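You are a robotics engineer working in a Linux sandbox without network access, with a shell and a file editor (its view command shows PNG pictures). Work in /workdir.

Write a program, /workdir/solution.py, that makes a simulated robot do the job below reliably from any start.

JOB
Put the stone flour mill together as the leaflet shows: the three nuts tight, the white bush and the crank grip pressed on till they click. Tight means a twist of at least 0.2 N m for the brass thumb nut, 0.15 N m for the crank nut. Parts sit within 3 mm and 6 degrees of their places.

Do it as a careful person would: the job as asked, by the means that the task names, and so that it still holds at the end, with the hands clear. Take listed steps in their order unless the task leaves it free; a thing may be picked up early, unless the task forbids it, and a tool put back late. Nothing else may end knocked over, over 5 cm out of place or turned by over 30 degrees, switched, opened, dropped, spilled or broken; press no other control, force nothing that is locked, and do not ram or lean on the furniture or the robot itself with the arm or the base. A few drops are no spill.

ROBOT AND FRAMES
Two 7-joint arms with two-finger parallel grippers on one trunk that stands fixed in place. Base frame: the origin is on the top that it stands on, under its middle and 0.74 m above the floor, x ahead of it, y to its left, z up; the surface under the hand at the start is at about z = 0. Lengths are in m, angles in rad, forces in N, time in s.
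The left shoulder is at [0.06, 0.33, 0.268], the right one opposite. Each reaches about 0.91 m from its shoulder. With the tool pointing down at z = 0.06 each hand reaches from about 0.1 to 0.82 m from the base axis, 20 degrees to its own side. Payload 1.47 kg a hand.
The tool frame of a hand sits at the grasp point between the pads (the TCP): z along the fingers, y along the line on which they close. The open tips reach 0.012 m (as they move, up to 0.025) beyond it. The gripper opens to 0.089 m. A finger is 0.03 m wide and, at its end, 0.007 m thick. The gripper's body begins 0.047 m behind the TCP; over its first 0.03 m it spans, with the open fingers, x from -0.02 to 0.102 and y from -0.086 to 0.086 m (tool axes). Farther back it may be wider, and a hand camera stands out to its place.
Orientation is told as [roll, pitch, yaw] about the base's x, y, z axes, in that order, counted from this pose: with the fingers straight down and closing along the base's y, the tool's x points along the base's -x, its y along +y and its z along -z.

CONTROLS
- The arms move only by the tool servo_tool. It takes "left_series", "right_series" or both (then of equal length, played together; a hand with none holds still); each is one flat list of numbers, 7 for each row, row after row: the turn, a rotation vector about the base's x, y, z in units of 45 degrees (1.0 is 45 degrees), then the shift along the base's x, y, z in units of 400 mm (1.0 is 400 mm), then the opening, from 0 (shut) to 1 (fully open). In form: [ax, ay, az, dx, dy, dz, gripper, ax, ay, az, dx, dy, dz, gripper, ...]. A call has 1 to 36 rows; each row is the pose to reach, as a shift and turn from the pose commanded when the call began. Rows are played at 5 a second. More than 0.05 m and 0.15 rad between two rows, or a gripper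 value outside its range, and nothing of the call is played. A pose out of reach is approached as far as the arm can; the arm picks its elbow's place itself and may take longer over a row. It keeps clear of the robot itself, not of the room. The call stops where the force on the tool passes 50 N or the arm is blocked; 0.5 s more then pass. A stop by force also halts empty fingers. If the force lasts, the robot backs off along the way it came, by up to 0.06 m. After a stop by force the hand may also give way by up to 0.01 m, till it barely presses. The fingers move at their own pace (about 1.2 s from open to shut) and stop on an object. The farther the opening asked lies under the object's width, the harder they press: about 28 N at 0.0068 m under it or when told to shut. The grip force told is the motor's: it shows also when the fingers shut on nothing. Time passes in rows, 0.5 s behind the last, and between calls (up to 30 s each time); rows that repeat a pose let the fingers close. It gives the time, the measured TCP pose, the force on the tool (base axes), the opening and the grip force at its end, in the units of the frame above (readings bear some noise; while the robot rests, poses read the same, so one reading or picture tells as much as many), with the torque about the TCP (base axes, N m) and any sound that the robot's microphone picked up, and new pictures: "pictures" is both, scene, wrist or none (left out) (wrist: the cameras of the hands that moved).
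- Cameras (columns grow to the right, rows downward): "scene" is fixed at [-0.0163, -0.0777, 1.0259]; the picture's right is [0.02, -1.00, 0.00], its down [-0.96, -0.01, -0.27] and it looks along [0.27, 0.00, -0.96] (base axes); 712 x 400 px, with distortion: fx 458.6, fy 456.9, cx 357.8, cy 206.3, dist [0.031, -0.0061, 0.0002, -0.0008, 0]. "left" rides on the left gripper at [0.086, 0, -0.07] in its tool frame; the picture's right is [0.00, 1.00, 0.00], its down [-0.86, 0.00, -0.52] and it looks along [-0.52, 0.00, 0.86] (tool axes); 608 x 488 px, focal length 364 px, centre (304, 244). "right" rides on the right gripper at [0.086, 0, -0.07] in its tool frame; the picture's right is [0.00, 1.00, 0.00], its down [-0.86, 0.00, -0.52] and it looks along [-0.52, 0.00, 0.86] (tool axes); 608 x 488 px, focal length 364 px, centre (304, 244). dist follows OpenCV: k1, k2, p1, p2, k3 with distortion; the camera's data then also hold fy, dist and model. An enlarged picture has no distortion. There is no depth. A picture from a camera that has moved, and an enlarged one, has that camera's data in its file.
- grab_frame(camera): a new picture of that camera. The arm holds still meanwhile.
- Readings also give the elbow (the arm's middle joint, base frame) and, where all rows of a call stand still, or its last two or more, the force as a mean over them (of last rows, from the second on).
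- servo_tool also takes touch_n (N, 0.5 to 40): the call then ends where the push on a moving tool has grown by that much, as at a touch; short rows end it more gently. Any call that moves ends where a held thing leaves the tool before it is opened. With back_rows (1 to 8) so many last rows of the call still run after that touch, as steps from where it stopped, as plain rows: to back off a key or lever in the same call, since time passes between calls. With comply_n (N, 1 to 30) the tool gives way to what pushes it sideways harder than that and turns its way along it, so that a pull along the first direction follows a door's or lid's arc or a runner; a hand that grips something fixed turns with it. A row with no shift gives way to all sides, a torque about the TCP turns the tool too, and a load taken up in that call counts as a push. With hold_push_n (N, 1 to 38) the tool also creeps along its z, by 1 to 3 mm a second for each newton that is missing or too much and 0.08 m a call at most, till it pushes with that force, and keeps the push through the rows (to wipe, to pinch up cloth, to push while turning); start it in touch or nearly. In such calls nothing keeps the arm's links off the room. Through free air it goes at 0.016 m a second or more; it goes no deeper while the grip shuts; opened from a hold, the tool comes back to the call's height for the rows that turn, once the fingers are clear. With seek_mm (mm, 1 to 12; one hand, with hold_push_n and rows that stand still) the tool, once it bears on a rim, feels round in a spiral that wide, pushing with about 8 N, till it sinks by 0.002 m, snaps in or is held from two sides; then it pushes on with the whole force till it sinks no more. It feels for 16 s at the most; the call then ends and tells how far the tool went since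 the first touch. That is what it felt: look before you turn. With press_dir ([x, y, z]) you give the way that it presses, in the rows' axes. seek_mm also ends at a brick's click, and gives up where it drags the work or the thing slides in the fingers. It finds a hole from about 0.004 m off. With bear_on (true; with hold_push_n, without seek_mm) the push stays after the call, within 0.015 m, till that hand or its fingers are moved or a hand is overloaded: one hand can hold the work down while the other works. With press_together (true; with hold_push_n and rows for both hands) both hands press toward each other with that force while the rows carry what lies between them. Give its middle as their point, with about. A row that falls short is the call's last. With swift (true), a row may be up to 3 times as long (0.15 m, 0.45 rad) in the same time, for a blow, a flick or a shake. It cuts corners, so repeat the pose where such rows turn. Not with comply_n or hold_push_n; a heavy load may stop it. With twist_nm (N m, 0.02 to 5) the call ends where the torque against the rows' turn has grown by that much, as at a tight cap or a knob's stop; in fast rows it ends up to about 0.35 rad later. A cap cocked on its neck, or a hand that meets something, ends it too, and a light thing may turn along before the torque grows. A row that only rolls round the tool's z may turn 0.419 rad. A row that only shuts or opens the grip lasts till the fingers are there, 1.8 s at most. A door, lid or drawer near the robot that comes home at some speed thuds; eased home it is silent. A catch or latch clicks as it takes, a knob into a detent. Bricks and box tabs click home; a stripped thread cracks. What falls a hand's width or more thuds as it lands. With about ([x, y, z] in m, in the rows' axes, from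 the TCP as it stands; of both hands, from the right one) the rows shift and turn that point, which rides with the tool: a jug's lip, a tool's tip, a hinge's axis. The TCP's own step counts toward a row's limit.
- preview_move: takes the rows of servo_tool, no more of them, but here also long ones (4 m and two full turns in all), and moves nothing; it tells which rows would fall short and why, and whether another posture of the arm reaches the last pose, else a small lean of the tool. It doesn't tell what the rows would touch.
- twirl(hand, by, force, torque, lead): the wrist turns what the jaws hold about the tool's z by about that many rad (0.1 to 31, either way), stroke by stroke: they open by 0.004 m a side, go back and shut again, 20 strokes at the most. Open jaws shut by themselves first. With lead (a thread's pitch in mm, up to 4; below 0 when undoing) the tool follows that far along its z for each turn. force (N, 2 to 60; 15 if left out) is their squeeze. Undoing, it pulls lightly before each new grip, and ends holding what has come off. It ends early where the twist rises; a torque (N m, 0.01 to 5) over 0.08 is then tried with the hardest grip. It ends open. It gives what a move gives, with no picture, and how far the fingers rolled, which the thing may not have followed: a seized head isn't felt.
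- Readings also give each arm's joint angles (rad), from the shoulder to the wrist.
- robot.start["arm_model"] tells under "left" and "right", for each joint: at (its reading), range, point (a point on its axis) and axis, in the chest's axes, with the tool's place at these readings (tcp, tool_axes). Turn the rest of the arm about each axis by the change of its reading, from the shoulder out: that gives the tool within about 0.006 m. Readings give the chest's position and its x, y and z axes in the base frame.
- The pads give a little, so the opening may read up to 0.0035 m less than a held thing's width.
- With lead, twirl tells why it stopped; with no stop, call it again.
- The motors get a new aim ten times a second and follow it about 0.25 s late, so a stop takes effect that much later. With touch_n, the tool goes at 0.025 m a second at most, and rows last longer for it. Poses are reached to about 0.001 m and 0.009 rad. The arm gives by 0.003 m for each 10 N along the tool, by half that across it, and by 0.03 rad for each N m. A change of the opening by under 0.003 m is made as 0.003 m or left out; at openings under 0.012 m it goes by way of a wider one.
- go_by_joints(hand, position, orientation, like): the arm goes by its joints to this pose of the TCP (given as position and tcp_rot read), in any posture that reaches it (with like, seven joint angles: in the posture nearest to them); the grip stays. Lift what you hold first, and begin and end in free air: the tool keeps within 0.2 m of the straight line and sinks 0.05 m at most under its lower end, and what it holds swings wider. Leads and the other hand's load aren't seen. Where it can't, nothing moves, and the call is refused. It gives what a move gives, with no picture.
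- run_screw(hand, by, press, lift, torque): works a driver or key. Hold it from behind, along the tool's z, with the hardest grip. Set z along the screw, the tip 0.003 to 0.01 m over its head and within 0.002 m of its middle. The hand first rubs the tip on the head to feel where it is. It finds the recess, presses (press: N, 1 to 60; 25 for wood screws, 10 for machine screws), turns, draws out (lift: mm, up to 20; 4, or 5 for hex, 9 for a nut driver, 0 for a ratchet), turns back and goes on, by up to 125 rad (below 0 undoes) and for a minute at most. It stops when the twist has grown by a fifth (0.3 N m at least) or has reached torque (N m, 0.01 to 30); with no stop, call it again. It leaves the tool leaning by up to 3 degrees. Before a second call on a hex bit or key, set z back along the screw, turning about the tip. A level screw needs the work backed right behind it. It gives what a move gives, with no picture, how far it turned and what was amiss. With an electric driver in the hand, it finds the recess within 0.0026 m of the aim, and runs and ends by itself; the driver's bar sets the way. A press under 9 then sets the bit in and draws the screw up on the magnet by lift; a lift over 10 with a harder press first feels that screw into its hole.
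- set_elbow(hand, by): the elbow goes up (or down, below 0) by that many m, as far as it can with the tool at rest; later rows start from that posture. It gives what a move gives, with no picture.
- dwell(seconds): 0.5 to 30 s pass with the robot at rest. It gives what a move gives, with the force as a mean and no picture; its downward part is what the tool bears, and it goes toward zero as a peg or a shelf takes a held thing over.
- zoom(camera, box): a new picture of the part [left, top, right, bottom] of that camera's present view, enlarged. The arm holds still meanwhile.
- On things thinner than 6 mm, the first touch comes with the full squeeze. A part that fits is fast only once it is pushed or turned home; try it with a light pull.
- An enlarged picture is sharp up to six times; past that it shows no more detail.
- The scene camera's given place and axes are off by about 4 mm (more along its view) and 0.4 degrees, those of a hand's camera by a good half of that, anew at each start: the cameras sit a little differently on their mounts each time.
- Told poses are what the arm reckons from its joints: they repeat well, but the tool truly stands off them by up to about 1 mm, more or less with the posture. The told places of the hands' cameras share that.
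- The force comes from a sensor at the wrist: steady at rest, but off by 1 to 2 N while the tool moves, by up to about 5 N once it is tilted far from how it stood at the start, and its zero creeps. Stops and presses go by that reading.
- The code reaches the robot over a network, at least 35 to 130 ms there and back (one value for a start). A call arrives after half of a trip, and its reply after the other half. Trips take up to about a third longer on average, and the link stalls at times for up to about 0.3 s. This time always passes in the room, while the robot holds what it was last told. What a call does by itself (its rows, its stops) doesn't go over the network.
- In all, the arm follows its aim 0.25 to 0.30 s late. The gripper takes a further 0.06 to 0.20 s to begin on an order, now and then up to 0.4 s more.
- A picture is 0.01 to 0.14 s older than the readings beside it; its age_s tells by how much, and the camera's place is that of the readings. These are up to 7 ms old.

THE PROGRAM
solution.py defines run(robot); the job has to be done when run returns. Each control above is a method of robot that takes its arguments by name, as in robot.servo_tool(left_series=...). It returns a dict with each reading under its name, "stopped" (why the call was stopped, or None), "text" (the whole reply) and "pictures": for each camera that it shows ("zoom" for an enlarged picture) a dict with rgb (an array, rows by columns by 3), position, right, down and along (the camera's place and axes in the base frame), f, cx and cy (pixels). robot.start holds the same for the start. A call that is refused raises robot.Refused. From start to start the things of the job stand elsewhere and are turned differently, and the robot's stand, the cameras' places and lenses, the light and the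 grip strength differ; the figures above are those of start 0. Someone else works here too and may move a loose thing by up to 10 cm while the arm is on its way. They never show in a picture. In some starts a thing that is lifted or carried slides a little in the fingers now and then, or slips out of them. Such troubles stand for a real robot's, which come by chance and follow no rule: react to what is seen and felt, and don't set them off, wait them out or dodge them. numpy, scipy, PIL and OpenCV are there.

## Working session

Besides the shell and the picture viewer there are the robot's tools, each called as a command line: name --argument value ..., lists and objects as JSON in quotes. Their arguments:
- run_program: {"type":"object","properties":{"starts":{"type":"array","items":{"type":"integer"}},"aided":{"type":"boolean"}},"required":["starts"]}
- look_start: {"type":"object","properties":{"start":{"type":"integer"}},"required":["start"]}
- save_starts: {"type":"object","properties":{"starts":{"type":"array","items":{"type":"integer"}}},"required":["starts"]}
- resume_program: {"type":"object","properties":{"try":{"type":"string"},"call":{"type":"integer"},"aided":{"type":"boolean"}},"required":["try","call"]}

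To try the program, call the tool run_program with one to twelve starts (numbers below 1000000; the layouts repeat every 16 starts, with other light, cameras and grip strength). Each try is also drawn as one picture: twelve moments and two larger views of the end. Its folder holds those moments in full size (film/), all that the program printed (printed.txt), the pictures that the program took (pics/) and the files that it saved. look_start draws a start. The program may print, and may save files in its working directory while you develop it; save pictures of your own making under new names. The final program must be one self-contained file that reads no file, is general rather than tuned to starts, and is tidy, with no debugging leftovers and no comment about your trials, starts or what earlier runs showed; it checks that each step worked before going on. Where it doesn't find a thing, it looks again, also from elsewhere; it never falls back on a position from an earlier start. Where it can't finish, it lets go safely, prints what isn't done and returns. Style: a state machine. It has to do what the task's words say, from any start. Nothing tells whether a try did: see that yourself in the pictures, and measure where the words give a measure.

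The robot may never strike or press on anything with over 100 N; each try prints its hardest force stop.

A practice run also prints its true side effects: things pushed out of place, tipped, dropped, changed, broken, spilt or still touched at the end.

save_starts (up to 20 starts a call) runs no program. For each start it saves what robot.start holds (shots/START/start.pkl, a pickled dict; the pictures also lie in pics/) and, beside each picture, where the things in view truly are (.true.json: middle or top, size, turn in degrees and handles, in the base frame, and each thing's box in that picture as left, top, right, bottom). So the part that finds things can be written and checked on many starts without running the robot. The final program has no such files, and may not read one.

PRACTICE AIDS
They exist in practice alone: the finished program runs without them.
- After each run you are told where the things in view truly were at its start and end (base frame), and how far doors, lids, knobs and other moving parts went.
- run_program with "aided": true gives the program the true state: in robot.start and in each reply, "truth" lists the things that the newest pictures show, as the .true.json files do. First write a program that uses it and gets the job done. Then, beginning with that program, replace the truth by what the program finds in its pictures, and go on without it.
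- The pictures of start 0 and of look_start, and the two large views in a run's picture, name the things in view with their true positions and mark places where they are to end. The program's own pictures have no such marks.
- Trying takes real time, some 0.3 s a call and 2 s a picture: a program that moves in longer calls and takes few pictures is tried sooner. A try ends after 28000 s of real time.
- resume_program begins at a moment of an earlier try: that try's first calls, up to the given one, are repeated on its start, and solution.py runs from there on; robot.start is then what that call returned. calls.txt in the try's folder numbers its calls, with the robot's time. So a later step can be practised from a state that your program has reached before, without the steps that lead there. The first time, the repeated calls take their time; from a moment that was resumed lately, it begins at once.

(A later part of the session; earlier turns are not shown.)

```bash
cd /workdir/work; grep -vE "^\s+(fit|\[call|not done|thing|cpu)|^not done" /workdir/runs/036_start10/log.txt | grep -n "" | sed -n '150,330p' | grep -vE "LOCATE|CHOOSE|GRASP" | cut -c1-190 | tail -n 80; grep -n "crank grip" /workdir/runs/036_start10/log.txt | head -20
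```

```text
209:  ## locate (was 0) crank nut mine [441.88 311.58  11.1 ] lean 39 | true None
210:[call 438 t 690] 
211:  errand crank nut left [441.88 311.58  11.1 ] lean 39 > 0 [440. 312.   0.] ease 1.16 w 27.2
213:  ## locate (was 39) crank nut mine [443.91 310.17  11.1 ] lean 39 | true None
214:[call 441 t 694] 
215:  errand crank nut left [443.91 310.17  11.1 ] lean 39 > 0 [440. 312.   0.] ease 1.16 w 27.2
217:  ## locate (was 39) crank nut mine [444.06 309.36  11.1 ] lean 39 | true None
218:[call 443 t 695] 
219:  errand crank nut left [444.06 309.36  11.1 ] lean 39 > 0 [440. 312.   0.] ease 1.16 w 27.2
221:  ## locate (was 39) crank nut mine [443.02 308.41  11.1 ] lean 39 | true None
223:    width 28.0 F [ 0.1 -0.5 -0.9] grip 27.9 off [ 1.94  0.04 -0.72]
224:SET_DOWN  [call 449 t 702 real 905]
225:  ## set down crank nut mine [445.88 317.57   8.6 ] lean 0 | true None
226:[call 455 t 710] 
227:  errand crank nut left [445.88 317.57   8.6 ] lean 0 > 0 SEAT ease 1.23 w 27.2
229:  ## locate (was 0) crank nut mine [445.82 317.17   8.6 ] lean 0 | true None
230:[call 458 t 710] 
231:  errand crank nut left [445.82 317.17   8.6 ] lean 0 > 0 SEAT ease 1.23 w 27.2
233:  ## locate (was 0) crank nut mine [445.76 317.73   8.6 ] lean 0 | true None
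234:  ## RESULT crank nut ok setbacks 4 rounds 26
235:[call 460 t 712] 
238:    width 59.9 F [-0.2  0.4 -0.4] grip 27.2 off [ 0.05  0.09 -0.  ]
239:REFUSED go_by_joints {'hand': array('right', dtype='<U5'), 'position': array([0.27, 0.26, 0.07]), 'orientation': array([ 0.  ,  0.8 , -0.78]), 'like': array([ 1.03,  0.66,  0.  ,  1.72, 
240:casing: could not put it on a free spot of the table: thrown
241:RECOVER  [call 475 t 743 real 959]
242:SEARCH  [call 476 t 744 real 960]
243:casing: the casing is not where it was
244:SURVEY  [call 476 t 744 real 960]
245:[call 513 t 798] 
246:  errand casing left [255.96 290.99  29.7 ] lean 90 > 0 [ 248. -200.    0.] ease 0.59 w 59.6
248:  ## locate (was 90) casing mine [253.18 286.07  29.7 ] lean 90 | true ([0.255, 0.286, 0.03], 90, [-0.008, 0.068])
249:[call 517 t 804] 
250:  errand casing left [253.18 286.07  29.7 ] lean 90 > 90 [255.34 254.95  29.7 ] ease 1.20 w 53.0
252:  ## locate (was 90) casing mine [254.73 286.66  29.7 ] lean 90 | true ([0.255, 0.286, 0.03], 90, [-0.008, 0.068])
254:    width 52.1 F [ 0.5  0.1 -0.9] grip 28.2 off [-1.37 -0.33  0.36]
255:SET_DOWN  [call 524 t 815 real 1045]
256:  ## set down casing mine [260.32 281.38  29.7 ] lean 90 | true ([0.26, 0.281, 0.03], 90, [-0.005, 0.065])
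257:[call 529 t 822] 
258:  errand casing left [260.32 281.38  29.7 ] lean 90 > 0 [ 248. -200.    0.] ease 0.59 w 59.6
260:  ## locate (was 90) casing mine [260.21 281.27  29.7 ] lean 90 | true ([0.26, 0.281, 0.03], 90, [-0.005, 0.065])
262:    width 59.9 F [ 0.2  0.3 -0.5] grip 27.2 off [ 0.19  0.11 -0.13]
263:SET_DOWN  [call 536 t 832 real 1071]
264:  ## set down casing mine [ 247.56 -200.43   26.5 ] lean 0 | true ([0.249, -0.2, 0.055], 180, [0.029, 0.082])
265:[call 543 t 845] 
266:  errand casing left [ 247.56 -200.43   26.5 ] lean 0 > 0 SEAT ease 1.16 w 59.6
268:  ## locate (was 0) casing mine [ 248.07 -200.19   26.5 ] lean 0 | true ([0.249, -0.2, 0.055], 180, [0.029, 0.082])
269:[call 548 t 851] 
270:  errand casing left [ 248.07 -200.19   26.5 ] lean 0 > 0 SEAT ease 1.16 w 59.6
272:  ## locate (was 0) casing mine [ 248.59 -200.27   26.5 ] lean 0 | true ([0.249, -0.2, 0.055], 180, [0.029, 0.082])
273:  ## RESULT casing ok setbacks 2 rounds 6
274:[call 550 t 853] 
276:[call 555 t 859] 
279:    width 47.3 F [-0.2  0.9 -1.3] grip 27.1 off [-0.4  -0.08 -0.45]
280:runner stone: could not put it on a free spot of the table: thrown
281:RECOVER  [call 573 t 899 real 1148]
282:SEARCH  [call 574 t 900 real 1149]
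283:runner stone: the runner stone is not where it was
284:SURVEY  [call 574 t 900 real 1149]
285:[call 611 t 955] 
286:  errand runner stone left [ 344.38 -188.91   10.  ] lean 0 > 0 SEAT ease 1.16 w 48.0
288:  ## locate (was 0) runner stone mine [ 344.36 -189.09   10.  ] lean 0 | true ([0.455, -0.097, 0.01], 0, [0.0, 0.02])
289:[call 615 t 964] 
290:  errand runner stone left [ 344.36 -189.09   10.  ] lean 0 > 0 SEAT ease 1.17 w 48.0
292:  ## locate (was 0) runner stone mine [ 344.36 -188.67   10.  ] lean 0 | true ([0.455, -0.097, 0.01], 0, [0.0, 0.02])
293:  ## RESULT runner stone ok setbacks 2 rounds 4
294:[call 617 t 966] 
297:    width 26.0 F [ 0.5 -0.2 -0.3] grip 28.5 off [-0.14 -0.12  0.03]
298:brass nut: could not put it on a free spot of the table: thrown
299:RECOVER  [call 630 t 989 real 1242]
300:SEARCH  [call 631 t 990 real 1242]
301:brass nut: the brass nut is not where it was
302:SURVEY  [call 631 t 990 real 1242]
303:brass nut: not found: crank grip
304:SURVEY  [call 666 t 1046 real 1304]
305:brass nut: not found: crank grip
306:SURVEY  [call 699 t 1099 real 1350]
307:brass nut: not found: crank grip
308:SURVEY  [call 732 t 1146 real 1400]
309:brass nut: not found: crank grip
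310:LEAVE  [call 765 t 1196 real 1451]
21:    thing crank grip   [461.02 -26.17  11.83] yaw -128 lean 1.52
53:    thing crank grip   [461.02 -26.17  11.83] yaw -128 lean 1.52
261:    thing crank grip   [461.02 -26.17  11.83] yaw -128 lean 1.52
313:    thing crank grip   [461.02 -26.17  11.83] yaw -128 lean 1.52
395:    thing crank grip   [461.02 -26.17  11.83] yaw -128 lean 1.52
527:    thing crank grip   [461.02 -26.17  11.83] yaw -128 lean 1.52
617:    thing crank grip   [461.02 -26.17  11.83] yaw -128 lean 1.52
654:brass nut: not found: crank grip
676:brass nut: not found: crank grip
698:brass nut: not found: crank grip
720:brass nut: not found: crank grip
760:not done: the crank grip is not fitted
```

```bash
cd /workdir/work; cat src/g_plan.py
```

```text
# ---------------------------------------------------------------- planning

DRAWER_RUN = 0.042
HAUL = 0.05
STAND_OFF = 0.06
CLAMP_SLACK = 0.028
PITCHES = (0, 0.2, -0.2, 0.4, -0.4, 0.6, -0.6)


@dataclass
class Errand:
    """One trip with one part. The grasp is the tool's pose in the part's frame; the rest is how the part
    will lie when it is put on the table."""
    thing: Thing
    arm: Arm
    hold: Hold
    grasp: Pose
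    rest: Pose
    ease: float
    merit: float
    goal: Pose = None
    step: Step = None

    def to(self, goal, ease, step=None):
        wind = [self.arm.posture(pose @ self.grasp)[0][6] for pose in (self.thing.pose, goal)] if ease > 0 else (0, 0)
        return Errand(self.thing, self.arm, self.hold, self.grasp, self.rest, min(self.ease, ease),
                      self.merit + 0.3 * ease - 0.02 * abs(wind[1] - wind[0]), goal, step)

    @property
    def rank(self):
        return self.ease > 0, self.ease + self.merit

    def attitude(self):
        return attitude(settled(self.thing.kind, self.rest))

    def laden(self):
        return np.vstack([hand_points(self.hold.opening), self.grasp.inverse(part_points(self.thing.kind))])


def best(errands):
    return max(errands, key=lambda errand: errand.rank, default=None)


def feasible(errand):
    return errand is not None and errand.ease > 0


def grasp_pose(spot, hold, heading, pitch=0.0):
    """The tool with its tips at a spot; when it is pitched, with their lower corner there."""
    corner = np.sign(pitch) * np.array([10 * MM, 0.0, -0.5 * MM])
    return hand_pose(spot, heading, pitch) @ Pose(corner - (0.0, 0.0, tip_length(hold.width)))


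def resting(kind, R):
    """A part in this attitude on the table, with its middle over the origin."""
    return Pose((*-(R @ kind.middle)[:2], -(part_points(kind) @ R[2]).min()), R)


def settled(kind, pose):
    """Where a part comes to lie that is let go in this pose: it tips over its lowest edge toward upright."""
    fall = pose.lean - max(lean for lean in np.abs(kind.leans) if lean < pose.lean + 0.1)
    if fall < 0.1:
        return pose
    edge = min(pose(part_points(kind)), key=lambda point: point[2])
    R = turned(fall * unit(cross(pose.R[:, 2], UP)))
    return resting(kind, R @ pose.R).shifted((edge + R @ (pose(kind.middle) - edge)) * (1, 1, 0))


def attitude(pose):
    """0 for a part that stands upright, 1 for one on its side, 2 for one upside down."""
    return int(np.searchsorted((0.4, 2.3), pose.lean))


def side_holds(kind, hold):
    """For a part on its side: holds, their places along its axis, and their headings against it."""
    yield hold, max(hold.spot[2], 0.65 * kind.height), 0.0
    if kind in (SHAFT, PILLAR):
        yield from ((hold, share * kind.height, 0.0) for share in (0.2, 0.45))
    if kind not in (SHAFT, HOPPER, SPRING):
        yield Hold(kind.height / MM, 0), kind.height / 2, math.pi / 2


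def grasps(thing, any_way):
    """The ways to take a part: the hold, the grasp, how awkward it is, and how the part will then be put down."""
    kind, pose, hold = thing.kind, thing.pose, thing.kind.holds[0]
    upright, as_it_lies = resting(kind, np.eye(3)), resting(kind, pose.R)
    if attitude(pose) == 0:
        for number, hold in enumerate(kind.holds if any_way else [hold]):
            for heading, pitch in itertools.product(hold.headings, PITCHES if any_way else (0,)):
                yield hold, grasp_pose(hold.spot, hold, heading, pitch), abs(pitch) + 0.2 * number, upright
    elif any_way and attitude(pose) == 1:
        x, y, z = pose((*hold.spot[:2], max(hold.spot[2], 0.65 * kind.height)))
        spot, heading = (x, y, max(z - 10 * MM, MM)), math.atan2(pose.R[1, 2], pose.R[0, 2])
        for turn, pitch in ((0, 0.9), (0, 1.05), (math.pi, -0.6), (0, 0.5), (math.pi, -0.3)):
            if pose.lean - abs(pitch) < 1.0:
                yield hold, pose.inverse @ grasp_pose(spot, hold, heading + turn, pitch), 0.0, upright
        for other, at, side in side_holds(kind, hold):
            x, y, z = pose((0, 0, at))
            for turn, pitch in itertools.product((side, side + math.pi), PITCHES):
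                tool = grasp_pose((x, y, max(z - 10 * MM, MM)), other, heading + turn, pitch)
                yield other, pose.inverse @ tool, abs(pitch) + 5 * abs(at - kind.middle[2]), as_it_lies
    elif any_way:
        spot, lean = (*pose((*hold.spot[:2], kind.middle[2]))[:2], MM), math.pi / 2 if math.pi / 2 in kind.leans else 1.36
        for heading, pitch in itertools.product(hold.headings, (1.05, *PITCHES)):
            tool = grasp_pose(spot, hold, pose.yaw + heading, pitch)
            yield hold, pose.inverse @ tool, abs(pitch), as_it_lies
            if pitch in (1.05, -0.6):
                axis = -np.sign(pitch) * tool.R[:, 1]
                turn = angle_about(axis, pose.R[:, 2], UP) % TURN - lean
                yield hold, pose.inverse @ tool, 0.0, resting(kind, turned(turn * axis) @ pose.R)


def spins(pose, period):
    return [pose.spun(angle) for angle in np.arange(0, TURN - 0.01, period or TURN / 24)]


def sagging(seat):
    """A drawer that has been started into its opening and hangs there."""
    return seat @ Pose((0, 0, -2.6 * MM), turned((0.06, 0, 0)))


def track(start, goal):
    """The outlines of the base as it is dragged to a goal, and may turn on the way."""
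    rim = along(level(BASE.solids[0].loops[0], 0), 0.01)[0]
    return np.vstack([pose.spun(slew * min(7 * apart(pose.p, start.p), 0.3))(rim)
                      for pose in line(start, goal, 0.012) for slew in (-1, 0, 1)])


class Planner:
    """Chooses hands, grasps and places so that every move is within reach and clear."""

    def __init__(self, room):
        self.room = room
        self.site = None
        self.busy = None

    def spaces(self, without):
        return {arm: Space(self.room, arm, without) for arm in self.room.arms}

    def picks(self, thing, spaces, any_way):
        picks = []
        for hold, grasp, awkward, rest in grasps(thing, any_way):
            tool, points = thing.pose @ grasp, hand_points(hold.opening)
            body = points[points[:, 2] < -0.035]
            if any_way and min(clearance(tool(body), thing.columns), (rest @ grasp)(body)[:, 2].min() - 3 * MM) < 2 * MM:
                continue
            for arm, space in spaces.items():
                ease = space.ease(tool, points)
                merit = 0.3 * ease - awkward + 0.15 * (arm is self.busy)
                picks.append(Errand(thing, arm, hold, grasp, rest, ease, merit))
        return sorted(picks, key=lambda pick: pick.rank, reverse=True)

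    @staticmethod
    def placing(space, pick, goal, step):
        """The ease of putting a part at its goal."""
        if step is None:
            return space.ease(goal @ pick.grasp, pick.laden)
        points = hand_points(pick.hold.opening)
        if step.kind is DRAWER:
            return min(space.ease(drawn_out(goal, 0.012) @ pick.grasp, points),
                       space.ease(drawn_out(goal, DRAWER_RUN + 0.008) @ pick.grasp, pick.laden))
        return space.ease(goal.raised(0.01) @ pick.grasp, points, max(step.entry - step.at[2], 0.03) + 0.01)

    def direct(self, thing, goals, step, without=()):
        """The best single trip of a part to one of the goals."""
        spaces, known, errands = self.spaces((thing, *without)), {}, []
        picks = [pick for pick in self.picks(thing, spaces, step is None) if pick.ease > 0]
        for arm in self.room.arms:
            for pick, goal in itertools.product([pick for pick in picks if pick.arm is arm][:12], goals):
                tool = goal @ pick.grasp
                key = (arm, *np.round([*tool.p, *tool.R[:, 0]], 3))
                if key not in known:
                    known[key] = self.placing(spaces[arm], pick, goal, step)
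                errands.append(pick.to(goal, known[key], step))
        return best(errands)

    def blocker(self, errand):
        """The loose part that is most in the way of an errand."""
        points = [(errand.thing.pose @ errand.grasp)(hand_points(errand.hold.opening))]
        if errand.goal:
            runs = (0.0, DRAWER_RUN + 0.008) if errand.step and errand.step.kind is DRAWER else (0.0,)
            points += [(drawn_out(errand.goal, run) @ errand.grasp)(errand.laden) for run in runs]
        return min((thing for thing in self.room.movable if thing is not errand.thing),
                   key=lambda thing: min(clearance(some, thing.columns, 0.2) for some in points))

    def free_spots(self, thing):
        """Spots with room for a part and the fingers, off the base's and the drawer's way; nearest first."""
        site, floor = self.site or self.room.base.pose, self.room.floor
        front = 0.05 if self.room.done(step_of(DRAWER)) else 0.15
        columns = [*self.room.fixed, *map(foot_of, self.room.arms),
                   column(*site((0, -front / 2, 0))[:2], 1, half=(0.085, 0.055 + front / 2), yaw=site.yaw),
                   *(column(*pose.p[:2], 1, 0.09) for pose in line(self.room.base.pose, site, 0.02) if self.site),
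                   *(piece for other in self.room.things if other is not thing for piece in other.columns)]
        spare = gaps(floor, columns)[0].min(axis=1) - apart(thing.kind.low, thing.kind.high) / 2.5
        cost = sum(np.linalg.norm(floor - place * (1, 1, 0), axis=1) for place in (thing.middle, site.p))
        spots = []
        for i in np.argsort(cost - 4 * np.minimum(spare, 0.04)):
            if spare[i] > 0.016 and all(apart(floor[i], spot) > 0.035 for spot in spots):
                spots.append(floor[i])
        return spots

    def put_away(self, picks, spaces, suits=lambda errand: True):
        """A trip to the nearest free spot that suits, with one of these grasps."""
        thing, narrow = picks[0].thing, []
        spots = self.free_spots(thing)
        for spot in spots[:60] + spots[60::3]:
            errands = []
            for pick, turn in itertools.product(picks, np.arange(12) * TURN / 12):
                goal = flat(*spot, turn) @ pick.rest
                errands.append(pick.to(goal, self.placing(spaces[pick.arm], pick, goal, None)))
            errands.sort(key=lambda errand: errand.rank, reverse=True)
            for errand in filter(feasible, errands[:12 if Thing(thing.kind, picks[0].rest).period else 1]):
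                if errand.ease < min(0.5, picks[-1].ease):
                    narrow.append(errand)
                elif suits(errand):
                    return errand
        return next(filter(suits, sorted(narrow, key=lambda errand: -errand.ease)[:20]), None)

    def aside(self, thing, suits=lambda errand: True, waiting=()):
        """Moves a part to a free spot, as near upright as it can be; if it is hemmed in, its neighbour goes first."""
        spaces = self.spaces((thing,))
        picks = [pick for pick in self.picks(thing, spaces, True) if pick.ease > 0]
        for way_up in range(3):
            few = [pick for arm in spaces
                   for pick in [pick for pick in picks if pick.arm is arm and pick.attitude == way_up][:2]]
            few.sort(key=lambda pick: -pick.ease)
            errand = few and (self.put_away(few, spaces, suits)
                              or way_up < attitude(thing.pose) and self.put_away(few, spaces))
            if errand:
                return errand
        pick = best(self.picks(thing, self.spaces((thing, *self.room.movable)), True))
        if not picks and feasible(pick) and thing not in waiting:
            return self.aside(self.blocker(pick), waiting=(*waiting, thing))
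        return None

    def toward(self, thing, goals, step):
        """The next trip that gets a part nearer to one of the goals."""
        errand = self.direct(thing, goals, step)
        if feasible(errand):
            return errand
        errand = self.direct(thing, goals, step, self.room.movable)
        if feasible(errand):
            return self.aside(self.blocker(errand))

        def suits(trip):
            moved = Thing(thing.kind, settled(thing.kind, trip.goal))
            if trip.attitude:
                picks = self.picks(moved, self.spaces((thing,)), True)
                return any(pick.attitude < trip.attitude and pick.ease > 0.5 for pick in picks)
            then = self.direct(moved, goals, step, (thing, *self.room.movable))
            return feasible(then) and then.ease > 0.2

        return self.aside(thing, suits)

    def tow(self):
        """A drag of the base toward its site; what lies in its way goes first."""
        base, spaces = self.room.base, self.spaces(self.room.mill)
        way = self.site.p - base.pose.p
        goal = base.pose.shifted(unit(way) * min(np.linalg.norm(way), HAUL))
        for thing in self.room.movable:
            if clearance(track(base.pose, goal), thing.columns) < 6 * MM:
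                return self.aside(thing)
        picks = [pick for pick in self.picks(base, spaces, True) if pick.ease > 0]
        for pick in picks:
            pick.merit += 0.5 * abs((goal @ pick.grasp).R[:, 1] @ unit(way))
        errand = best(pick.to(goal, spaces[pick.arm].ease(goal @ pick.grasp, hand_points(pick.hold.opening)))
                      for pick in picks)
        return errand if feasible(errand) else None

    def errand_for(self, step):
        room, base = self.room, self.room.base.pose
        if not room.done(LEAFLET[0]) and not self.workable(base, 0.4 if self.site else 0.1):
            self.site = self.site and Pose(self.site.p, base.R)
            if not (self.site and self.workable(self.site, 0.5)):
                self.site = self.better_site()
            return self.site and self.tow()
        self.site = None
        lane = [column(*base((0, -0.11, 0))[:2], 1, half=(0.052, 0.065), yaw=base.yaw)]
        for thing in room.movable if step.kind is DRAWER else ():
            if clearance(thing.pose(part_points(thing.kind)), lane) < 0 and thing.kind is not DRAWER:
                return self.aside(thing)
        goals = spins(room.seat(step), step.period)
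        if step.kind is CRANK:
            eases = [self.clamp(goal, CRANK.height, room.fitted(SHAFT))[0] for goal in goals]
            goals = [goal for goal, ease in zip(goals, eases) if ease >= min(0.8, max(eases))]
        things = sorted((thing for thing in room.loose if thing.kind is step.kind),
                        key=lambda thing: apart(thing.pose.p, goals[0].p))
        return next(filter(None, (self.toward(thing, goals, step) for thing in things)), None)

    def over(self, spot, hold, without, arms=None, other_tool=None):
        """The ease, arm and pose with which a hand best works at a spot from above, free to turn."""
        choices = []
        for arm in arms or self.room.arms:
            space = Space(self.room, arm, without, other_tool)
            tool = arm.wound(grasp_pose(spot, hold, 0.0), 0.0)
            choices.append((space.ease(tool, swept_points(hold.opening)), arm, tool))
        return max(choices, key=lambda choice: choice[0] * (1.1 if choice[1] is self.busy else 1.0))

    def at_knob(self, drawer):
        """The ease, arm and grasp with which a hand best takes the drawer's knob and pushes it home."""
        points, choices = hand_points(DRAWER_KNOB.opening), []
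        home = drawn_out(self.room.seat(step_of(DRAWER)), 8 * MM - step_of(DRAWER).proud)
        for (arm, space), heading in itertools.product(self.spaces((drawer,)).items(), DRAWER_KNOB.headings):
            grasp = grasp_pose(DRAWER_KNOB.spot, DRAWER_KNOB, heading)
            choices.append((min(space.ease(pose.raised(5 * MM) @ grasp, points) for pose in (drawer.pose, home)), arm, grasp))
        return max(choices, key=lambda choice: choice[0] * (1.1 if choice[1] is self.busy else 1.0))

    def clamp(self, crank, width, *without, nut=True):
        """The ease, arm and pose with which a level hand best closes over the crank's end and leaves room
        for the other hand at the nut; and that hand's pose."""
        centre, points, choices = crank((*PIN.middle[:2], width / 2)), hand_points(width + CLAMP_SLACK), []
        for arm in self.room.arms:
            space = Space(self.room, arm, without)
            for slant, side in itertools.product(np.radians(range(-90, 91, 15)), (UP, -UP)):
                way = -about_z(crank.yaw + slant)[:, 0]
                tool = Pose(centre, np.column_stack([cross(side, way), side, way])).advanced(0.011 - tip_length(width))
                ease = min(space.ease(tool, points, 0.0), space.ease(tool.advanced(-STAND_OFF), points))
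                choices.append((ease - 0.05 * abs(slant), arm, tool, None))
        choices.sort(key=lambda choice: -choice[0])
        if nut:
            hold, few = CRANK_NUT.holds[0], choices[:4]
            spot = np.append(crank.p[:2], step_of(CRANK_NUT).at[2]) + hold.spot
            partners = [self.over(spot, hold, without, [self.room.other(arm)], tool) for _, arm, tool, _ in few]
            choices = [(min(choice[0], ease), *choice[1:3], tool) for choice, (ease, _, tool) in zip(few, partners)]
        return max(choices, key=lambda choice: choice[0])

    def workable(self, site, least):
        """Whether the steps that need the most room have this much ease, with the base at a site
        and loose parts gone."""
        trial = Room(self.room.arms)
        trial.clutter = self.room.fixed
        trial.things = [Thing(BASE, site), *(thing for thing in self.room.loose if thing not in self.room.movable)]
        planner = Planner(trial)
        spaces = planner.spaces(())

        def eases(step):
            thing, hold = Thing(step.kind, trial.seat(step, BASE)), step.kind.holds[0]
            if step.kind is NUT:
                return [planner.over(thing.pose(hold.spot), hold, ())[0]]
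            if step.kind is DRAWER and planner.at_knob(Thing(DRAWER, sagging(thing.pose)))[0] <= least:
                return []
            if step.kind is CRANK:
                return (planner.clamp(goal, CRANK.height)[0] for goal in spins(thing.pose, SIXTH))
            return (self.placing(space, Errand(thing, arm, hold, grasp, Pose(), 1, 0), thing.pose, step)
                    for arm, space in spaces.items() for _, grasp, _, _ in grasps(thing, False))

        return all(any(ease > least for ease in eases(step))
                   for step in LEAFLET if step.kind in (DRAWER, BRIDGE, NUT, CRANK))

    def better_site(self):
        """A workable site for the base, as near as may be to where it stands, with few parts in the way."""
        room, base, sites = self.room, self.room.base.pose, []
        fixed = [*room.fixed, *map(foot_of, room.arms)]
        room_now = min(clearance(track(base, base), fixed) - 2 * MM, 0.01)
        for far, bearing in itertools.product((0.03, 0.05, 0.075, 0.1, 0.14, 0.19, 0.25), np.arange(16) * TURN / 16):
            site = base.shifted(far * about_z(bearing)[:, 0])
            outlines = track(base, site)
            if site.p[0] > 0.15 and clearance(outlines, fixed) > room_now:
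                in_way = sum(clearance(outlines, thing.columns) < 6 * MM for thing in room.loose)
                sites.append((0.3 * in_way + 10 * far, site))
        sites.sort(key=lambda pair: pair[0])
        return next((site for _, site in sites if self.workable(site, 0.7)), None)
```

```bash
cd /workdir/work; cat crop.py; cat dg.py; cat devlog.py
```

```text
"""crop.py RUN x y [half] [n] -> crops of the last wide pictures that show a spot"""
import sys, glob, json, cv2, numpy as np
def crops(run, x, y, half=0.05, n=4, upto=None):
    out = []
    for f in sorted(glob.glob('/workdir/runs/%s*/pics/*.json' % run), key=lambda f: int(f.split('/')[-1].split('_')[0]))[::-1]:
        if 'true' in f or 'zoom' in f or 'scene' in f: continue
        if upto and int(f.split('/')[-1].split('_')[0]) > upto: continue
        c = json.load(open(f)); d = np.array([x, y, 0.008]) - c['position']
        z = d @ c['along']; u, v = c['cx'] + c['f'] * (d @ c['right']) / z, c['cy'] + c['f'] * (d @ c['down']) / z
        r = int(half * c['f'] / z)
        if z > 0 and r < u < 608 - r and r < v < 400 - r:
            im = cv2.imread(f[:-5] + '.png')[int(v) - r:int(v) + r, int(u) - r:int(u) + r]
            out.append(cv2.resize(im, (300, 300), interpolation=cv2.INTER_CUBIC))
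            if len(out) == n: break
    return out + [np.zeros((300, 300, 3), np.uint8)] * (n - len(out))
if __name__ == '__main__':
    rows = [np.hstack(crops(a.split(',')[0], *map(float, a.split(',')[1:]))) for a in sys.argv[1:]]
    cv2.imwrite('/workdir/work/m.png', np.vstack(rows))
from why import *
import sys, pickle
class _L(pickle.Unpickler):
    def persistent_load(self, key):
        if key == 'robot': return None
        return LEAFLET[int(key[5:])] if key.startswith('step:') else globals()[key[7:]]
def state_at(run, call):
    fs = sorted(glob.glob('/workdir/runs/%s*/states/*.pkl' % run), key=lambda f: float(os.path.basename(f).split('_')[0]))
    for f in fs:
        job, calls, n = _L(open(f, 'rb')).load()
        if calls >= call: return job
def show(job, thing, n=8):
    sp = job.planner.spaces((thing,)); print('thing', thing.kind.name, thing.middle, 'axis', thing.pose.R[:, 2], 'base', job.room.base.pose.p)
    picks = job.planner.picks(thing, sp, True)
    print(len(picks), 'picks', sum(p.ease > 0 for p in picks), 'feasible')
    for p in picks[:n]:
        t = thing.pose @ p.grasp
        print('  ', p.arm.side, 'lean %.2f ease %.2f' % (math.pi - t.lean, p.ease), 'rest %.2f' % p.rest.lean, 'leeway %.3f' % sp[p.arm].leeway(t), why(sp[p.arm], t, hand_points(p.hold.opening)))
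if __name__ == '__main__':
    for run, call, kind in (('035_start76', 439, LID), ('035_start77', 362, NUT), ('035_start78', 455, CRANK)):
        job = state_at(run, call)
        for thing in job.room.loose:
            if thing.kind is kind: show(job, thing)
# ---- development harness: overlays, call counting, checkpoints
import os, glob, pickle, time, sys
np.set_printoptions(precision=2, suppress=True, linewidth=200)
os.makedirs('fits', exist_ok=True); os.makedirs('states', exist_ok=True)
_T0, _LIMIT, _SURVEYS = time.time(), 5400, 10
import builtins
_log = open('log.txt', 'a')
def print(*a, **k):
    builtins.print(*a, file=_log, flush=True)
    if isinstance(a[0], str) and a[0].startswith(('not done', 'DEV')) and not _dev.get('told'):
        _dev['told'] = True; builtins.print(*a)
_dev = dict(n=0, calls=0, t=0.0, key=None)
def snap(view, tag, solids=None, pose=None, bodies=(), guess=None):
    im = view.rgb[:, :, ::-1].copy()
    if solids is not None:
        step = max(0.7e-3, 4 * view.grain(pose.p))
        for u, v in contour(solids, pose, view, step, bodies)[1]:
            im[int(round(v)), int(round(u))] = im[int(round(v)), int(round(u)) - 1] = (0, 0, 255)
    _dev['n'] += 1
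    name = '%03d_%s' % (_dev['n'], tag.replace(' ', '_'))
    cv2.putText(im, name, (4, 18), 0, 0.6, (0, 255, 255), 2)
    cv2.imwrite('fits/%s.jpg' % name, im, [cv2.IMWRITE_JPEG_QUALITY, 93])
_fit_model = fit_model
def fit_model(solids, pose, views, freedom, bodies=()):
    fit = _fit_model(solids, pose, views, freedom, bodies)
    kinds = [k for k in globals().values() if isinstance(k, Kind) and any(s in k.solids for s in solids)]
    if kinds and _dev.get('snaps', True):
        snap(views[0], kinds[0].name, solids, fit.pose, bodies)
        m = kinds[0].middle
        print('    fit %03d %-12s d %s turn %s share %.2f n %d' % (_dev['n'], kinds[0].name, (fit.pose(m) - pose(m)) @ freedom.axes / MM, np.degrees(turn_of(fit.pose.R @ pose.R.T) @ freedom.axes).round(1), fit.share, fit.count))
    return fit
class Counted:
    def __init__(self, robot):
        self._robot, self.start, self.Refused = robot, robot.start, robot.Refused
    def __getattr__(self, name):
        def call(**kw):
            _dev['calls'] += 1
            try:
                reply = getattr(self._robot, name)(**kw)
            except self.Refused as e:
                _dev['calls'] -= 1
                print('REFUSED', name, {k: np.array(v) for k, v in kw.items() if 'series' not in k}, _dev.get(kw.get('hand')), str(e)[:300]); raise
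            odd = {k: v for k, v in reply.items() if k not in ('truth', 'text', 'pictures', 'stopped', 't', 'head pan, tilt', 'chest position', 'chest axes') and 'joints allow' not in k and 'times; it has' not in k and 'mean force' not in k and 'touch' not in k and 'as much as was asked' not in str(v)
                   and k.split('_', 1)[-1] not in ('position', 'tcp_rot', 'wrist_force', 'moment', 'gripper_width', 'gripper_force', 'joint angles', 'elbow')}
            if odd and name not in ('zoom', 'preview_move', 'grab_frame'): print('    !! call', _dev['calls'], name, str(odd)[:330])
            if 't' in reply and 'left_position' in reply:
                _dev['t'], _dev['key'] = reply['t'], _key(reply)
                for s in SIDES: _dev[s] = np.array(reply[s + '_joint angles'])
            return reply
        return call
def _key(reply):
    return '%.2f_%.3f' % (reply['t'], sum(reply['left_joint angles']) + 2 * sum(reply['right_joint angles']))
class _Saver(pickle.Pickler):
    def persistent_id(self, obj):
        if isinstance(obj, Counted): return 'robot'
        if isinstance(obj, Step) and obj in LEAFLET: return 'step:%d' % LEAFLET.index(obj)
        if isinstance(obj, Kind) or (isinstance(obj, type) and obj.__module__ == Pose.__module__):
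            for name, value in globals().items():
                if value is obj: return 'global:' + name
class _Loader(pickle.Unpickler):
    def persistent_load(self, key):
        if key == 'robot': return self.robot
        return LEAFLET[int(key[5:])] if key.startswith('step:') else globals()[key[7:]]
def checkpoint(job, tag=''):
    if _dev['key']:
        with open('states/%s.pkl' % _dev['key'], 'wb') as f: _Saver(f).dump((job, _dev['calls'], _dev['n']))
        print('[call %d t %.0f] %s' % (_dev['calls'], _dev['t'], tag))
def restored(robot):
    if robot.start.get('t', 0) > 0:
        paths = sorted(glob.glob('/workdir/runs/*_%s/states/*.pkl' % os.getcwd().split('_')[-1]), reverse=True)
        here = np.array(_key(robot.start).split('_'), float)
        path = min(paths, key=lambda p: round(np.abs(np.array(os.path.basename(p)[:-4].split('_'), float) - here) @ (1, 20), 1))
        print('here', here)
        with open(path, 'rb') as f:
            loader = _Loader(f); loader.robot = robot
            job, _dev['calls'], _dev['n'] = loader.load()
        print('restored', path)
        return job

def _trace(name):
    method = getattr(Job, name)
    def traced(self):
        if name in ('choose',): checkpoint(self)
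        t0 = time.process_time(); _dev['snaps'] = name != 'survey'
        print('%s  [call %d t %.0f real %.0f]' % (name.upper(), _dev['calls'], _dev['t'], time.time() - _T0), flush=True)
        if time.time() - _T0 > _LIMIT or (name == 'survey' and self.surveys >= _SURVEYS): print('DEV STOP'); return None
        try:
            nxt = method(self)
        finally:
            dt = time.process_time() - t0
            if dt > 1.5: print('    cpu %.1f' % dt)
        e = self.errand
        if name == 'survey':
            for t in self.room.loose + [t for t in self.room.things if t.kind is BASE]: print('    thing %-12s' % t.kind.name, t.middle / MM, 'yaw %.0f lean %.2f' % (math.degrees(t.pose.yaw), t.pose.lean))
        if name == 'choose' and nxt is State.LOCATE:
            tool = e.thing.pose @ e.grasp
            print('  errand', e.thing.kind.name, e.arm.side, 'from', e.thing.middle / MM, 'to', 'SEAT' if e.step else e.goal.p / MM, 'ease %.2f' % e.ease, 'w %.1f' % (e.hold.width / MM),
                  'lean %.2f' % (math.pi - tool.lean), 'q7 %.1f %.1f' % (e.arm.posture(tool)[0][6], e.arm.posture(e.goal @ e.grasp)[0][6]))
        if name == 'grasp' and e.arm.load: print('    width %.1f' % (e.arm.width / MM), 'F', e.arm.force, 'grip', e.arm.reply[e.arm.side + '_gripper_force'], 'off', (e.arm.in_hand.p - e.grasp.inverse.p) / MM)
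        if name == 'shut': print('    at', (self.room.base.pose.inverse @ self.room.fitted(DRAWER).pose).p / MM)
        if name == 'drag': print('    base', self.room.base.pose.p / MM, '%.1f' % math.degrees(self.room.base.pose.yaw))
        if name in ('insert', 'slide') and e.arm.load: print('    at', (self.room.base.pose.inverse @ e.arm.load.pose).p / MM, 'seat', self.step.at / MM, 'F', e.arm.force)
        return nxt
    setattr(Job, name, traced)
for _s in State:
    if hasattr(Job, _s.name.lower()): _trace(_s.name.lower())
_twirl, _servo, _clamp = Arm.twirl, Arm.servo, Job.clamp_crank
def _traced_twirl(self, *a):
    r = _twirl(self, *a); print('    twirl z %.1f q7 %.2f' % (self.tool.p[2] / MM, self.joints[6]), 'F', self.force, self.reply['stopped']); return r
def _traced_servo(self, rows, **o):
    _servo(self, rows, **o)
    if o.get('touch_n') and sys._getframe(2).f_code.co_name in ('slide', 'shut', 'insert', 'go_on') or o.get('seek_mm') or sys._getframe(1).f_code.co_name == 'haul': print('    --', (self.tool.p - rows[-1].p) / MM, 'F', self.force, str(self.reply['stopped'])[:18], 'SEEK' if o.get('seek_mm') else '')
    if sys._getframe(1).f_code.co_name == 'lean': print('    lean', self.tool.p / MM, 'F', self.force)
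    elif self.reply['stopped'] is None and (np.linalg.norm(self.tool.p - rows[-1].p) > 6 * MM or self.tool.angle_to(rows[-1]) > 0.04): print('    !! short', self.side, (self.tool.p - rows[-1].p) / MM, rows[-1].p, 'angle %.2f' % self.tool.angle_to(rows[-1]), self.joints)
def _traced_clamp(self, *a):
    r = _clamp(self, *a); arm = r[0]
    print('    clamp', arm.side, 'w %.1f' % (arm.width / MM), 'F', arm.force, 'grip', arm.reply[arm.side + '_gripper_force'], 'joints', arm.joints)
    snap(arm.view_of(arm.picture()), 'clamp'); return r
Arm.twirl, Arm.servo, Job.clamp_crank = _traced_twirl, _traced_servo, _traced_clamp
_roll, _twice = Arm.roll, Job.sight_twice
def _traced_roll(self, angle, *a, **o):
    t0 = time.time(); r = _roll(self, angle, *a, **o)
    if o: print('    roll %.1f' % angle, r, 'z %.1f w %.1f q7 %.2f' % (self.tool.p[2] / MM, self.width / MM, self.joints[6]), 'F', self.force, 'M', np.array(self.reply[self.side + '_moment']), 't %.0f real %.0f' % (_dev['t'], time.time() - t0), self.reply['stopped'], flush=True)
    return r
def _traced_twice(self, arm, thing):
    p = thing.pose.p; _twice(self, arm, thing); print('    twice', (thing.pose.p - p) / MM, 'z %.1f' % (thing.pose.p[2] / MM))
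Arm.roll, Job.sight_twice = _traced_roll, _traced_twice
def run(robot):
    robot = Counted(robot)
    job = restored(robot)
    job.run(State.CHOOSE) if job else Job(robot).run()
```

```bash
cd /workdir/work; cat src/b_vision.py
```

```text
# ---------------------------------------------------------------- fitting models to pictures

class View:
    """A picture with its camera, and the bodies that ride in front of that camera."""

    def __init__(self, picture, pose, bodies=()):
        self.pose = pose
        self.rgb = np.ascontiguousarray(picture["rgb"], np.uint8)
        self.f = float(picture["f"])
        self.centre = np.array([picture["cx"], picture["cy"]], float) - 0.5
        self.size = np.array(self.rgb.shape[1::-1])
        self.bodies = list(bodies)

    def project(self, points):
        q = (np.asarray(points) - self.pose.p) @ self.pose.R
        return q[..., :2] * (self.f / np.maximum(q[..., 2:], 1e-3)) + self.centre

    def rays(self, pixels):
        q = (np.asarray(pixels, float) - self.centre) / self.f
        return np.concatenate([q, np.ones_like(q[..., :1])], -1) @ self.pose.R.T

    def on_level(self, pixels, z):
        rays = self.rays(pixels)
        return self.pose.p + rays * ((z - self.pose.p[2]) / np.minimum(rays[..., 2:], -1e-6))

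    def shows(self, pixels, margin=3):
        return np.all((pixels >= margin) & (pixels < self.size - 1 - margin), axis=-1)

    def cut(self, points, margin):
        """The part of the picture round some points."""
        pixels, pad = self.project(points), margin / abs(self.grain(np.mean(points, axis=0)))
        low = np.clip(pixels.min(0) - pad, 0, self.size - 16).astype(int)
        high = np.clip(pixels.max(0) + pad, low + 16, self.size).astype(int)
        cx, cy = self.centre + 0.5 - low
        return View({"rgb": self.rgb[low[1]:high[1], low[0]:high[0]], "f": self.f, "cx": cx, "cy": cy},
                    self.pose, self.bodies)

    def grain(self, point):
        """The width of a pixel at a point."""
        return float((point - self.pose.p) @ self.pose.R[:, 2]) / self.f


def sampled(image, pixels):
    grid = np.asarray(pixels, np.float32)
    values = cv2.remap(image, grid.reshape(len(grid), -1, 2), None, cv2.INTER_LINEAR,
                       borderMode=cv2.BORDER_REPLICATE)
    return values.reshape(grid.shape[:-1] + image.shape[2:])


class Edges:
    """How sharply a picture changes across any line, with soft shading taken out."""

    def __init__(self, rgb, blur):
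        tone = np.log(rgb.astype(np.float32) + 40)
        band = cv2.GaussianBlur(tone, (0, 0), blur) - cv2.GaussianBlur(tone, (0, 0), 3 * blur)
        self.gx, self.gy = (cv2.Sobel(band, -1, *d, scale=blur / 8) for d in ((1, 0), (0, 1)))
        noise = float(np.median(np.linalg.norm(self.gx[::4, ::4], axis=-1)))
        self.faint = max(3.5 * noise, 0.008)

    def across(self, pixels, normals):
        change = sampled(self.gx, pixels) * normals[..., :1] + sampled(self.gy, pixels) * normals[..., 1:]
        return np.linalg.norm(change, axis=-1) / self.faint

    def fan(self, count):
        """The clearness (0 to 1) of edges at every pixel, for so many directions of the normal."""
        xx, yy, xy = (np.einsum("ijk,ijk->ij", a, b) / self.faint ** 2
                      for a, b in ((self.gx, self.gx), (self.gy, self.gy), (self.gx, self.gy)))
        layers = []
        for angle in np.arange(count) * math.pi / count:
            c, s = math.cos(angle), math.sin(angle)
            across = c * c * xx + s * s * yy + 2 * c * s * xy
            strength = np.sqrt(np.maximum(2 * across - xx - yy, 0))
            layers.append(strength / (strength + 2.0))
        return np.array(layers, np.float32)


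@dataclass
class Freedom:
    """How far a pose may be off: shifts and turns along three axes, to search and to trust.
    The turns are about the model's middle unless a pivot is given."""
    search: tuple
    spread: tuple
    turns: tuple = ((0.0, 0.0, 0.0),)
    axes: np.ndarray = field(default_factory=lambda: np.eye(3))
    pivot: np.ndarray = None


@dataclass
class Fit:
    pose: Pose
    share: float
    count: int

    @property
    def seen(self):
        return self.share > 0.33 and self.count >= 25

    @property
    def evidence(self):
        """How many more of the model's edge points were found than were not."""
        return self.count * (2 * self.share - 1)


def contour(solids, pose, view, step, bodies=()):
    """The model's edge points in sight: their places, pixels and normals in the picture."""
    pieces = [piece for solid in solids for piece in solid.edges(pose.inverse(view.pose.p), step)]
    points = pose(np.vstack([piece[0] for piece in pieces]))
    ways = np.vstack([piece[1] for piece in pieces]) @ pose.R.T
    pixels = view.project(points)
    runs = view.project(points + 0.1 * MM * ways) - pixels
    keep = view.shows(pixels) & (np.linalg.norm(runs, axis=1) > 0.02 * MM / view.grain(pose.p))
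    keep[keep] = ~hidden(points[keep], view.pose.p, [(solids, pose), *bodies, *view.bodies])
    return points[keep], pixels[keep], unit(runs[keep])[:, ::-1] * (1, -1)


def flow(view, points, directions):
    """How the pixels of points move per metre along directions."""
    still = view.project(points)
    return np.stack([(view.project(points + 1e-5 * d) - still) / 1e-5 for d in directions], axis=-1)


def extent(solids):
    low, high = np.min([s.low for s in solids], 0), np.max([s.high for s in solids], 0)
    return (low + high) / 2, float(np.linalg.norm(high - low)) / 2


def search_pose(solids, pose, view, freedom, bodies, cell):
    """The pose, out of a grid of shifts and the given turns, that the picture's edges bear out best."""
    middle, radius = extent(solids)
    pivot = middle if freedom.pivot is None else freedom.pivot
    shrink = min(1.0, view.grain(pose(middle)) / (0.7 * cell))
    size = np.maximum(np.round(view.size * shrink).astype(int), 8)
    fan = Edges(cv2.resize(view.rgb, tuple(size), interpolation=cv2.INTER_AREA), 1.0).fan(8)
    ranges = [np.arange(-round(r / cell), round(r / cell) + 1) * cell for r in freedom.search]
    shifts = np.stack(np.meshgrid(*ranges), -1).reshape(-1, 3)
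    best = (-1.0, pose)
    for turn in freedom.turns:
        R = turned(freedom.axes @ turn) @ pose.R
        trial = Pose(pose(pivot) - R @ pivot, R)
        points, pixels, normals = contour(solids, trial, view, max(radius / 14, MM), bodies)
        if len(points) < 12:
            continue
        layer = np.round(np.arctan2(normals[:, 1], normals[:, 0]) * 8 / math.pi).astype(int) % 8
        moves = flow(view, points, freedom.axes.T)
        for chunk in np.array_split(shifts, len(shifts) // 800 + 1):
            at = ((pixels[..., None] + moves @ chunk.T + 0.5) * (size / view.size)[:, None]).astype(np.int32)
            rows, columns = np.clip(at[:, 1], 0, size[1] - 1), np.clip(at[:, 0], 0, size[0] - 1)
            scores = fan[layer[:, None], rows, columns].mean(0)
            if scores.max() > best[0]:
                best = (scores.max(), trial.shifted(freedom.axes @ chunk[scores.argmax()]))
    return best[1]


def nearest_edges(edges, pixels, normals, reach):
    """For each point, the offset (pixels) to the likeliest edge across it, and that edge's clearness."""
    offsets = np.arange(-math.ceil(reach) - 1, math.ceil(reach) + 1.1, 0.5)
    strength = edges.across(pixels[:, None] + offsets[:, None] * normals[:, None], normals[:, None])
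    before, here, after = strength[:, :-2], strength[:, 1:-1], strength[:, 2:]
    peaks = (here >= before) & (here > after)
    worth = peaks * here / (here + 2.0) * np.exp(-(offsets[1:-1] / reach) ** 2)
    i, j = np.arange(len(pixels)), worth.argmax(1)
    bend = np.minimum(before[i, j] - 2 * here[i, j] + after[i, j], -1e-6)
    fine = np.clip(0.5 * (before[i, j] - after[i, j]) / bend, -0.5, 0.5)
    return offsets[j + 1] + 0.5 * fine, peaks[i, j] * here[i, j] ** 2 / (here[i, j] ** 2 + 1)


def fit_model(solids, pose, views, freedom, bodies=()):
    """Fits a model's edges to pictures, from a guess that may be off by the given freedom."""
    middle, radius = extent(solids)
    pivot = middle if freedom.pivot is None else freedom.pivot
    if any(freedom.search) or len(freedom.turns) > 1:
        pose = search_pose(solids, pose, views[0], freedom, bodies, max(0.5 * MM, views[0].grain(pose.p)))
    guess = pose
    spread = np.maximum(np.array(freedom.spread, float), 1e-7)
    maps = [Edges(view.rgb, float(np.clip(0.1 * MM / view.grain(pose(middle)), 0.8, 1.4))) for view in views]
    share, count = 0.0, 0
    for reach in (0.8 * MM, 0.6 * MM, 0.4 * MM, 0.3 * MM, 0.25 * MM, 0.25 * MM):
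        rows, misses, weights, hits = [], [], [], []
        for view, edges in zip(views, maps):
            points, pixels, normals = contour(solids, pose, view, max(radius / 35, 0.4 * MM), bodies)
            if len(points) < 12:
                continue
            grain = view.grain(pose(middle))
            span = max(reach / grain, 1.5)
            offsets, clearness = nearest_edges(edges, pixels, normals, span)
            levers = points - pose(pivot)
            motions = [*freedom.axes.T, *(np.cross(axis, levers) for axis in freedom.axes.T)]
            rows.append(np.einsum("nk,nkj->nj", normals, flow(view, points, motions)))
            misses.append(offsets)
            scatter = max(0.5, 0.04 * MM / grain) * math.sqrt(max(len(points) / 40, 1))
            weights.append(clearness / (1 + (2.5 * offsets / span) ** 2) / scatter ** 2)
            hits.append((clearness > 0.5) & (np.abs(offsets) < 0.7 * span))
        if not rows:
            return Fit(guess, 0.0, 0)
        J, miss, weight, hit = map(np.concatenate, (rows, misses, weights, hits))
        off = np.concatenate([pose(pivot) - guess(pivot), turn_of(pose.R @ guess.R.T)])
        off = (off.reshape(2, 3) @ freedom.axes).ravel()
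        step = np.linalg.solve(J.T @ (J * weight[:, None]) + np.diag(spread ** -2),
                               J.T @ (weight * miss) - off / spread ** 2)
        R = turned(freedom.axes @ step[3:]) @ pose.R
        pose = Pose(pose(pivot) + freedom.axes @ step[:3] - R @ pivot, R)
        share, count = float(hit.mean()), len(hit)
    return Fit(pose, share, count)
```

```bash
cd /workdir/work; for s in 7 9 12 14 10; do echo == $s; ls /workdir/runs/036_start$s | tr '\n' ' '; grep -iE "hopper|shaft|crank grip|runner|casing" /workdir/runs/036_start$s/printed.txt | tail -n 5 | cut -c1-300; done; ls /workdir/runs/036_start9/pics | tail -5; cat /workdir/runs/036_start9/pics/$(ls /workdir/runs/036_start9/pics | grep true | tail -1) | head -c 600
```

```text
== 7
calls.txt film film.png fits log.txt pics printed.txt solution.py states == 9
calls.txt film film.png fits log.txt pics printed.txt solution.py states == 12
calls.txt film film.png fits log.txt pics printed.txt solution.py states == 14
calls.txt film film.png fits log.txt pics printed.txt solution.py states == 10
calls.txt film film.png fits log.txt pics printed.txt solution.py states 553_left.png
555_left.json
555_left.png
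557_left.json
557_left.pngcat: /workdir/runs/036_start9/pics/: Is a directory
```

```bash
cd /workdir/work; ls -t *.py | head -40 | tr '\n' ' '; echo; cat why.py | head -40; cat /workdir/runs/036_start9/pics/557_left.json; cat /workdir/runs/036_start9/printed.txt | tail -n 20 | cut -c1-300
```

```text
t30.py t29.py devlog.py exp15.py p5.py t28.py dry2.py p4.py dry.py drylib.py p3.py p2.py t27.py dg.py crop.py sm.py p1.py exp14.py t26.py exp13.py t25.py st.py t24.py t23.py t22.py fake.py t21.py t20.py x_base.py t16.py t15.py t11.py t14.py t13.py t12.py t10.py why.py t9.py e7.py t8.py 
from fake import *
def why(space, tool, points, rise=0.06):
    arm = space.arm; out = {}
    for tag, t in (('', tool), ('^', tool.raised(rise))):
        j, reach = arm.posture(t); w = t((0, 0, -WRIST))
        out['q5' + tag] = (2.75 - abs(j[4])) / 0.6; out['q7' + tag] = (2.75 - abs(j[6])) / 0.6; out['q6' + tag] = (j[5] - 0.05 - 0.3 * min(abs(j[4]), 1)) / 0.15; out['q4' + tag] = (3.15 - j[3]) / 0.1; out['reach' + tag] = (reach - 0.008) / 0.04
        for a in space.room.arms: out['wrist' + a.side[0] + tag] = (apart(w, a.shoulder) - 0.185) / 0.04
    links = arm.frames(arm.posture(tool)[0])[1]
    out['table'] = (tool(points[points[:, 2] < -0.03])[:, 2].min() - 3 * MM) / 0.012
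    for tag, pts, cols, r in (('hand', tool(points), space.for_hand, 0), ('links', links, space.for_links, LINK_RADIUS)):
        beside, above = gaps(pts, cols)
        gap = np.hypot(np.maximum(beside, 0), np.maximum(above, 0)) + np.minimum(np.maximum(beside, above), 0) - r
        i, k = np.unravel_index(gap.argmin(), gap.shape)
        out['%s(pt %s col %s top %.2f)' % (tag, (tool.inverse(pts[i]) / MM).round() if tag == 'hand' else pts[i].round(2), cols[k][:2].round(2), cols[k][7])] = (gap.min() - 3 * MM) / 0.012
    return ' '.join('%s=%.2f' % kv for kv in sorted(out.items(), key=lambda kv: kv[1])[:2])
{"position": [0.1993, 0.0045, 0.4245], "right": [-1.0, -0.004, -0.0039], "down": [-0.0046, 0.981, 0.1942], "along": [0.0031, 0.1942, -0.981], "f": 363.5, "cx": 304.0, "cy": 244.0, "age_s": 0.05}not done: the cork pad is not fitted
```

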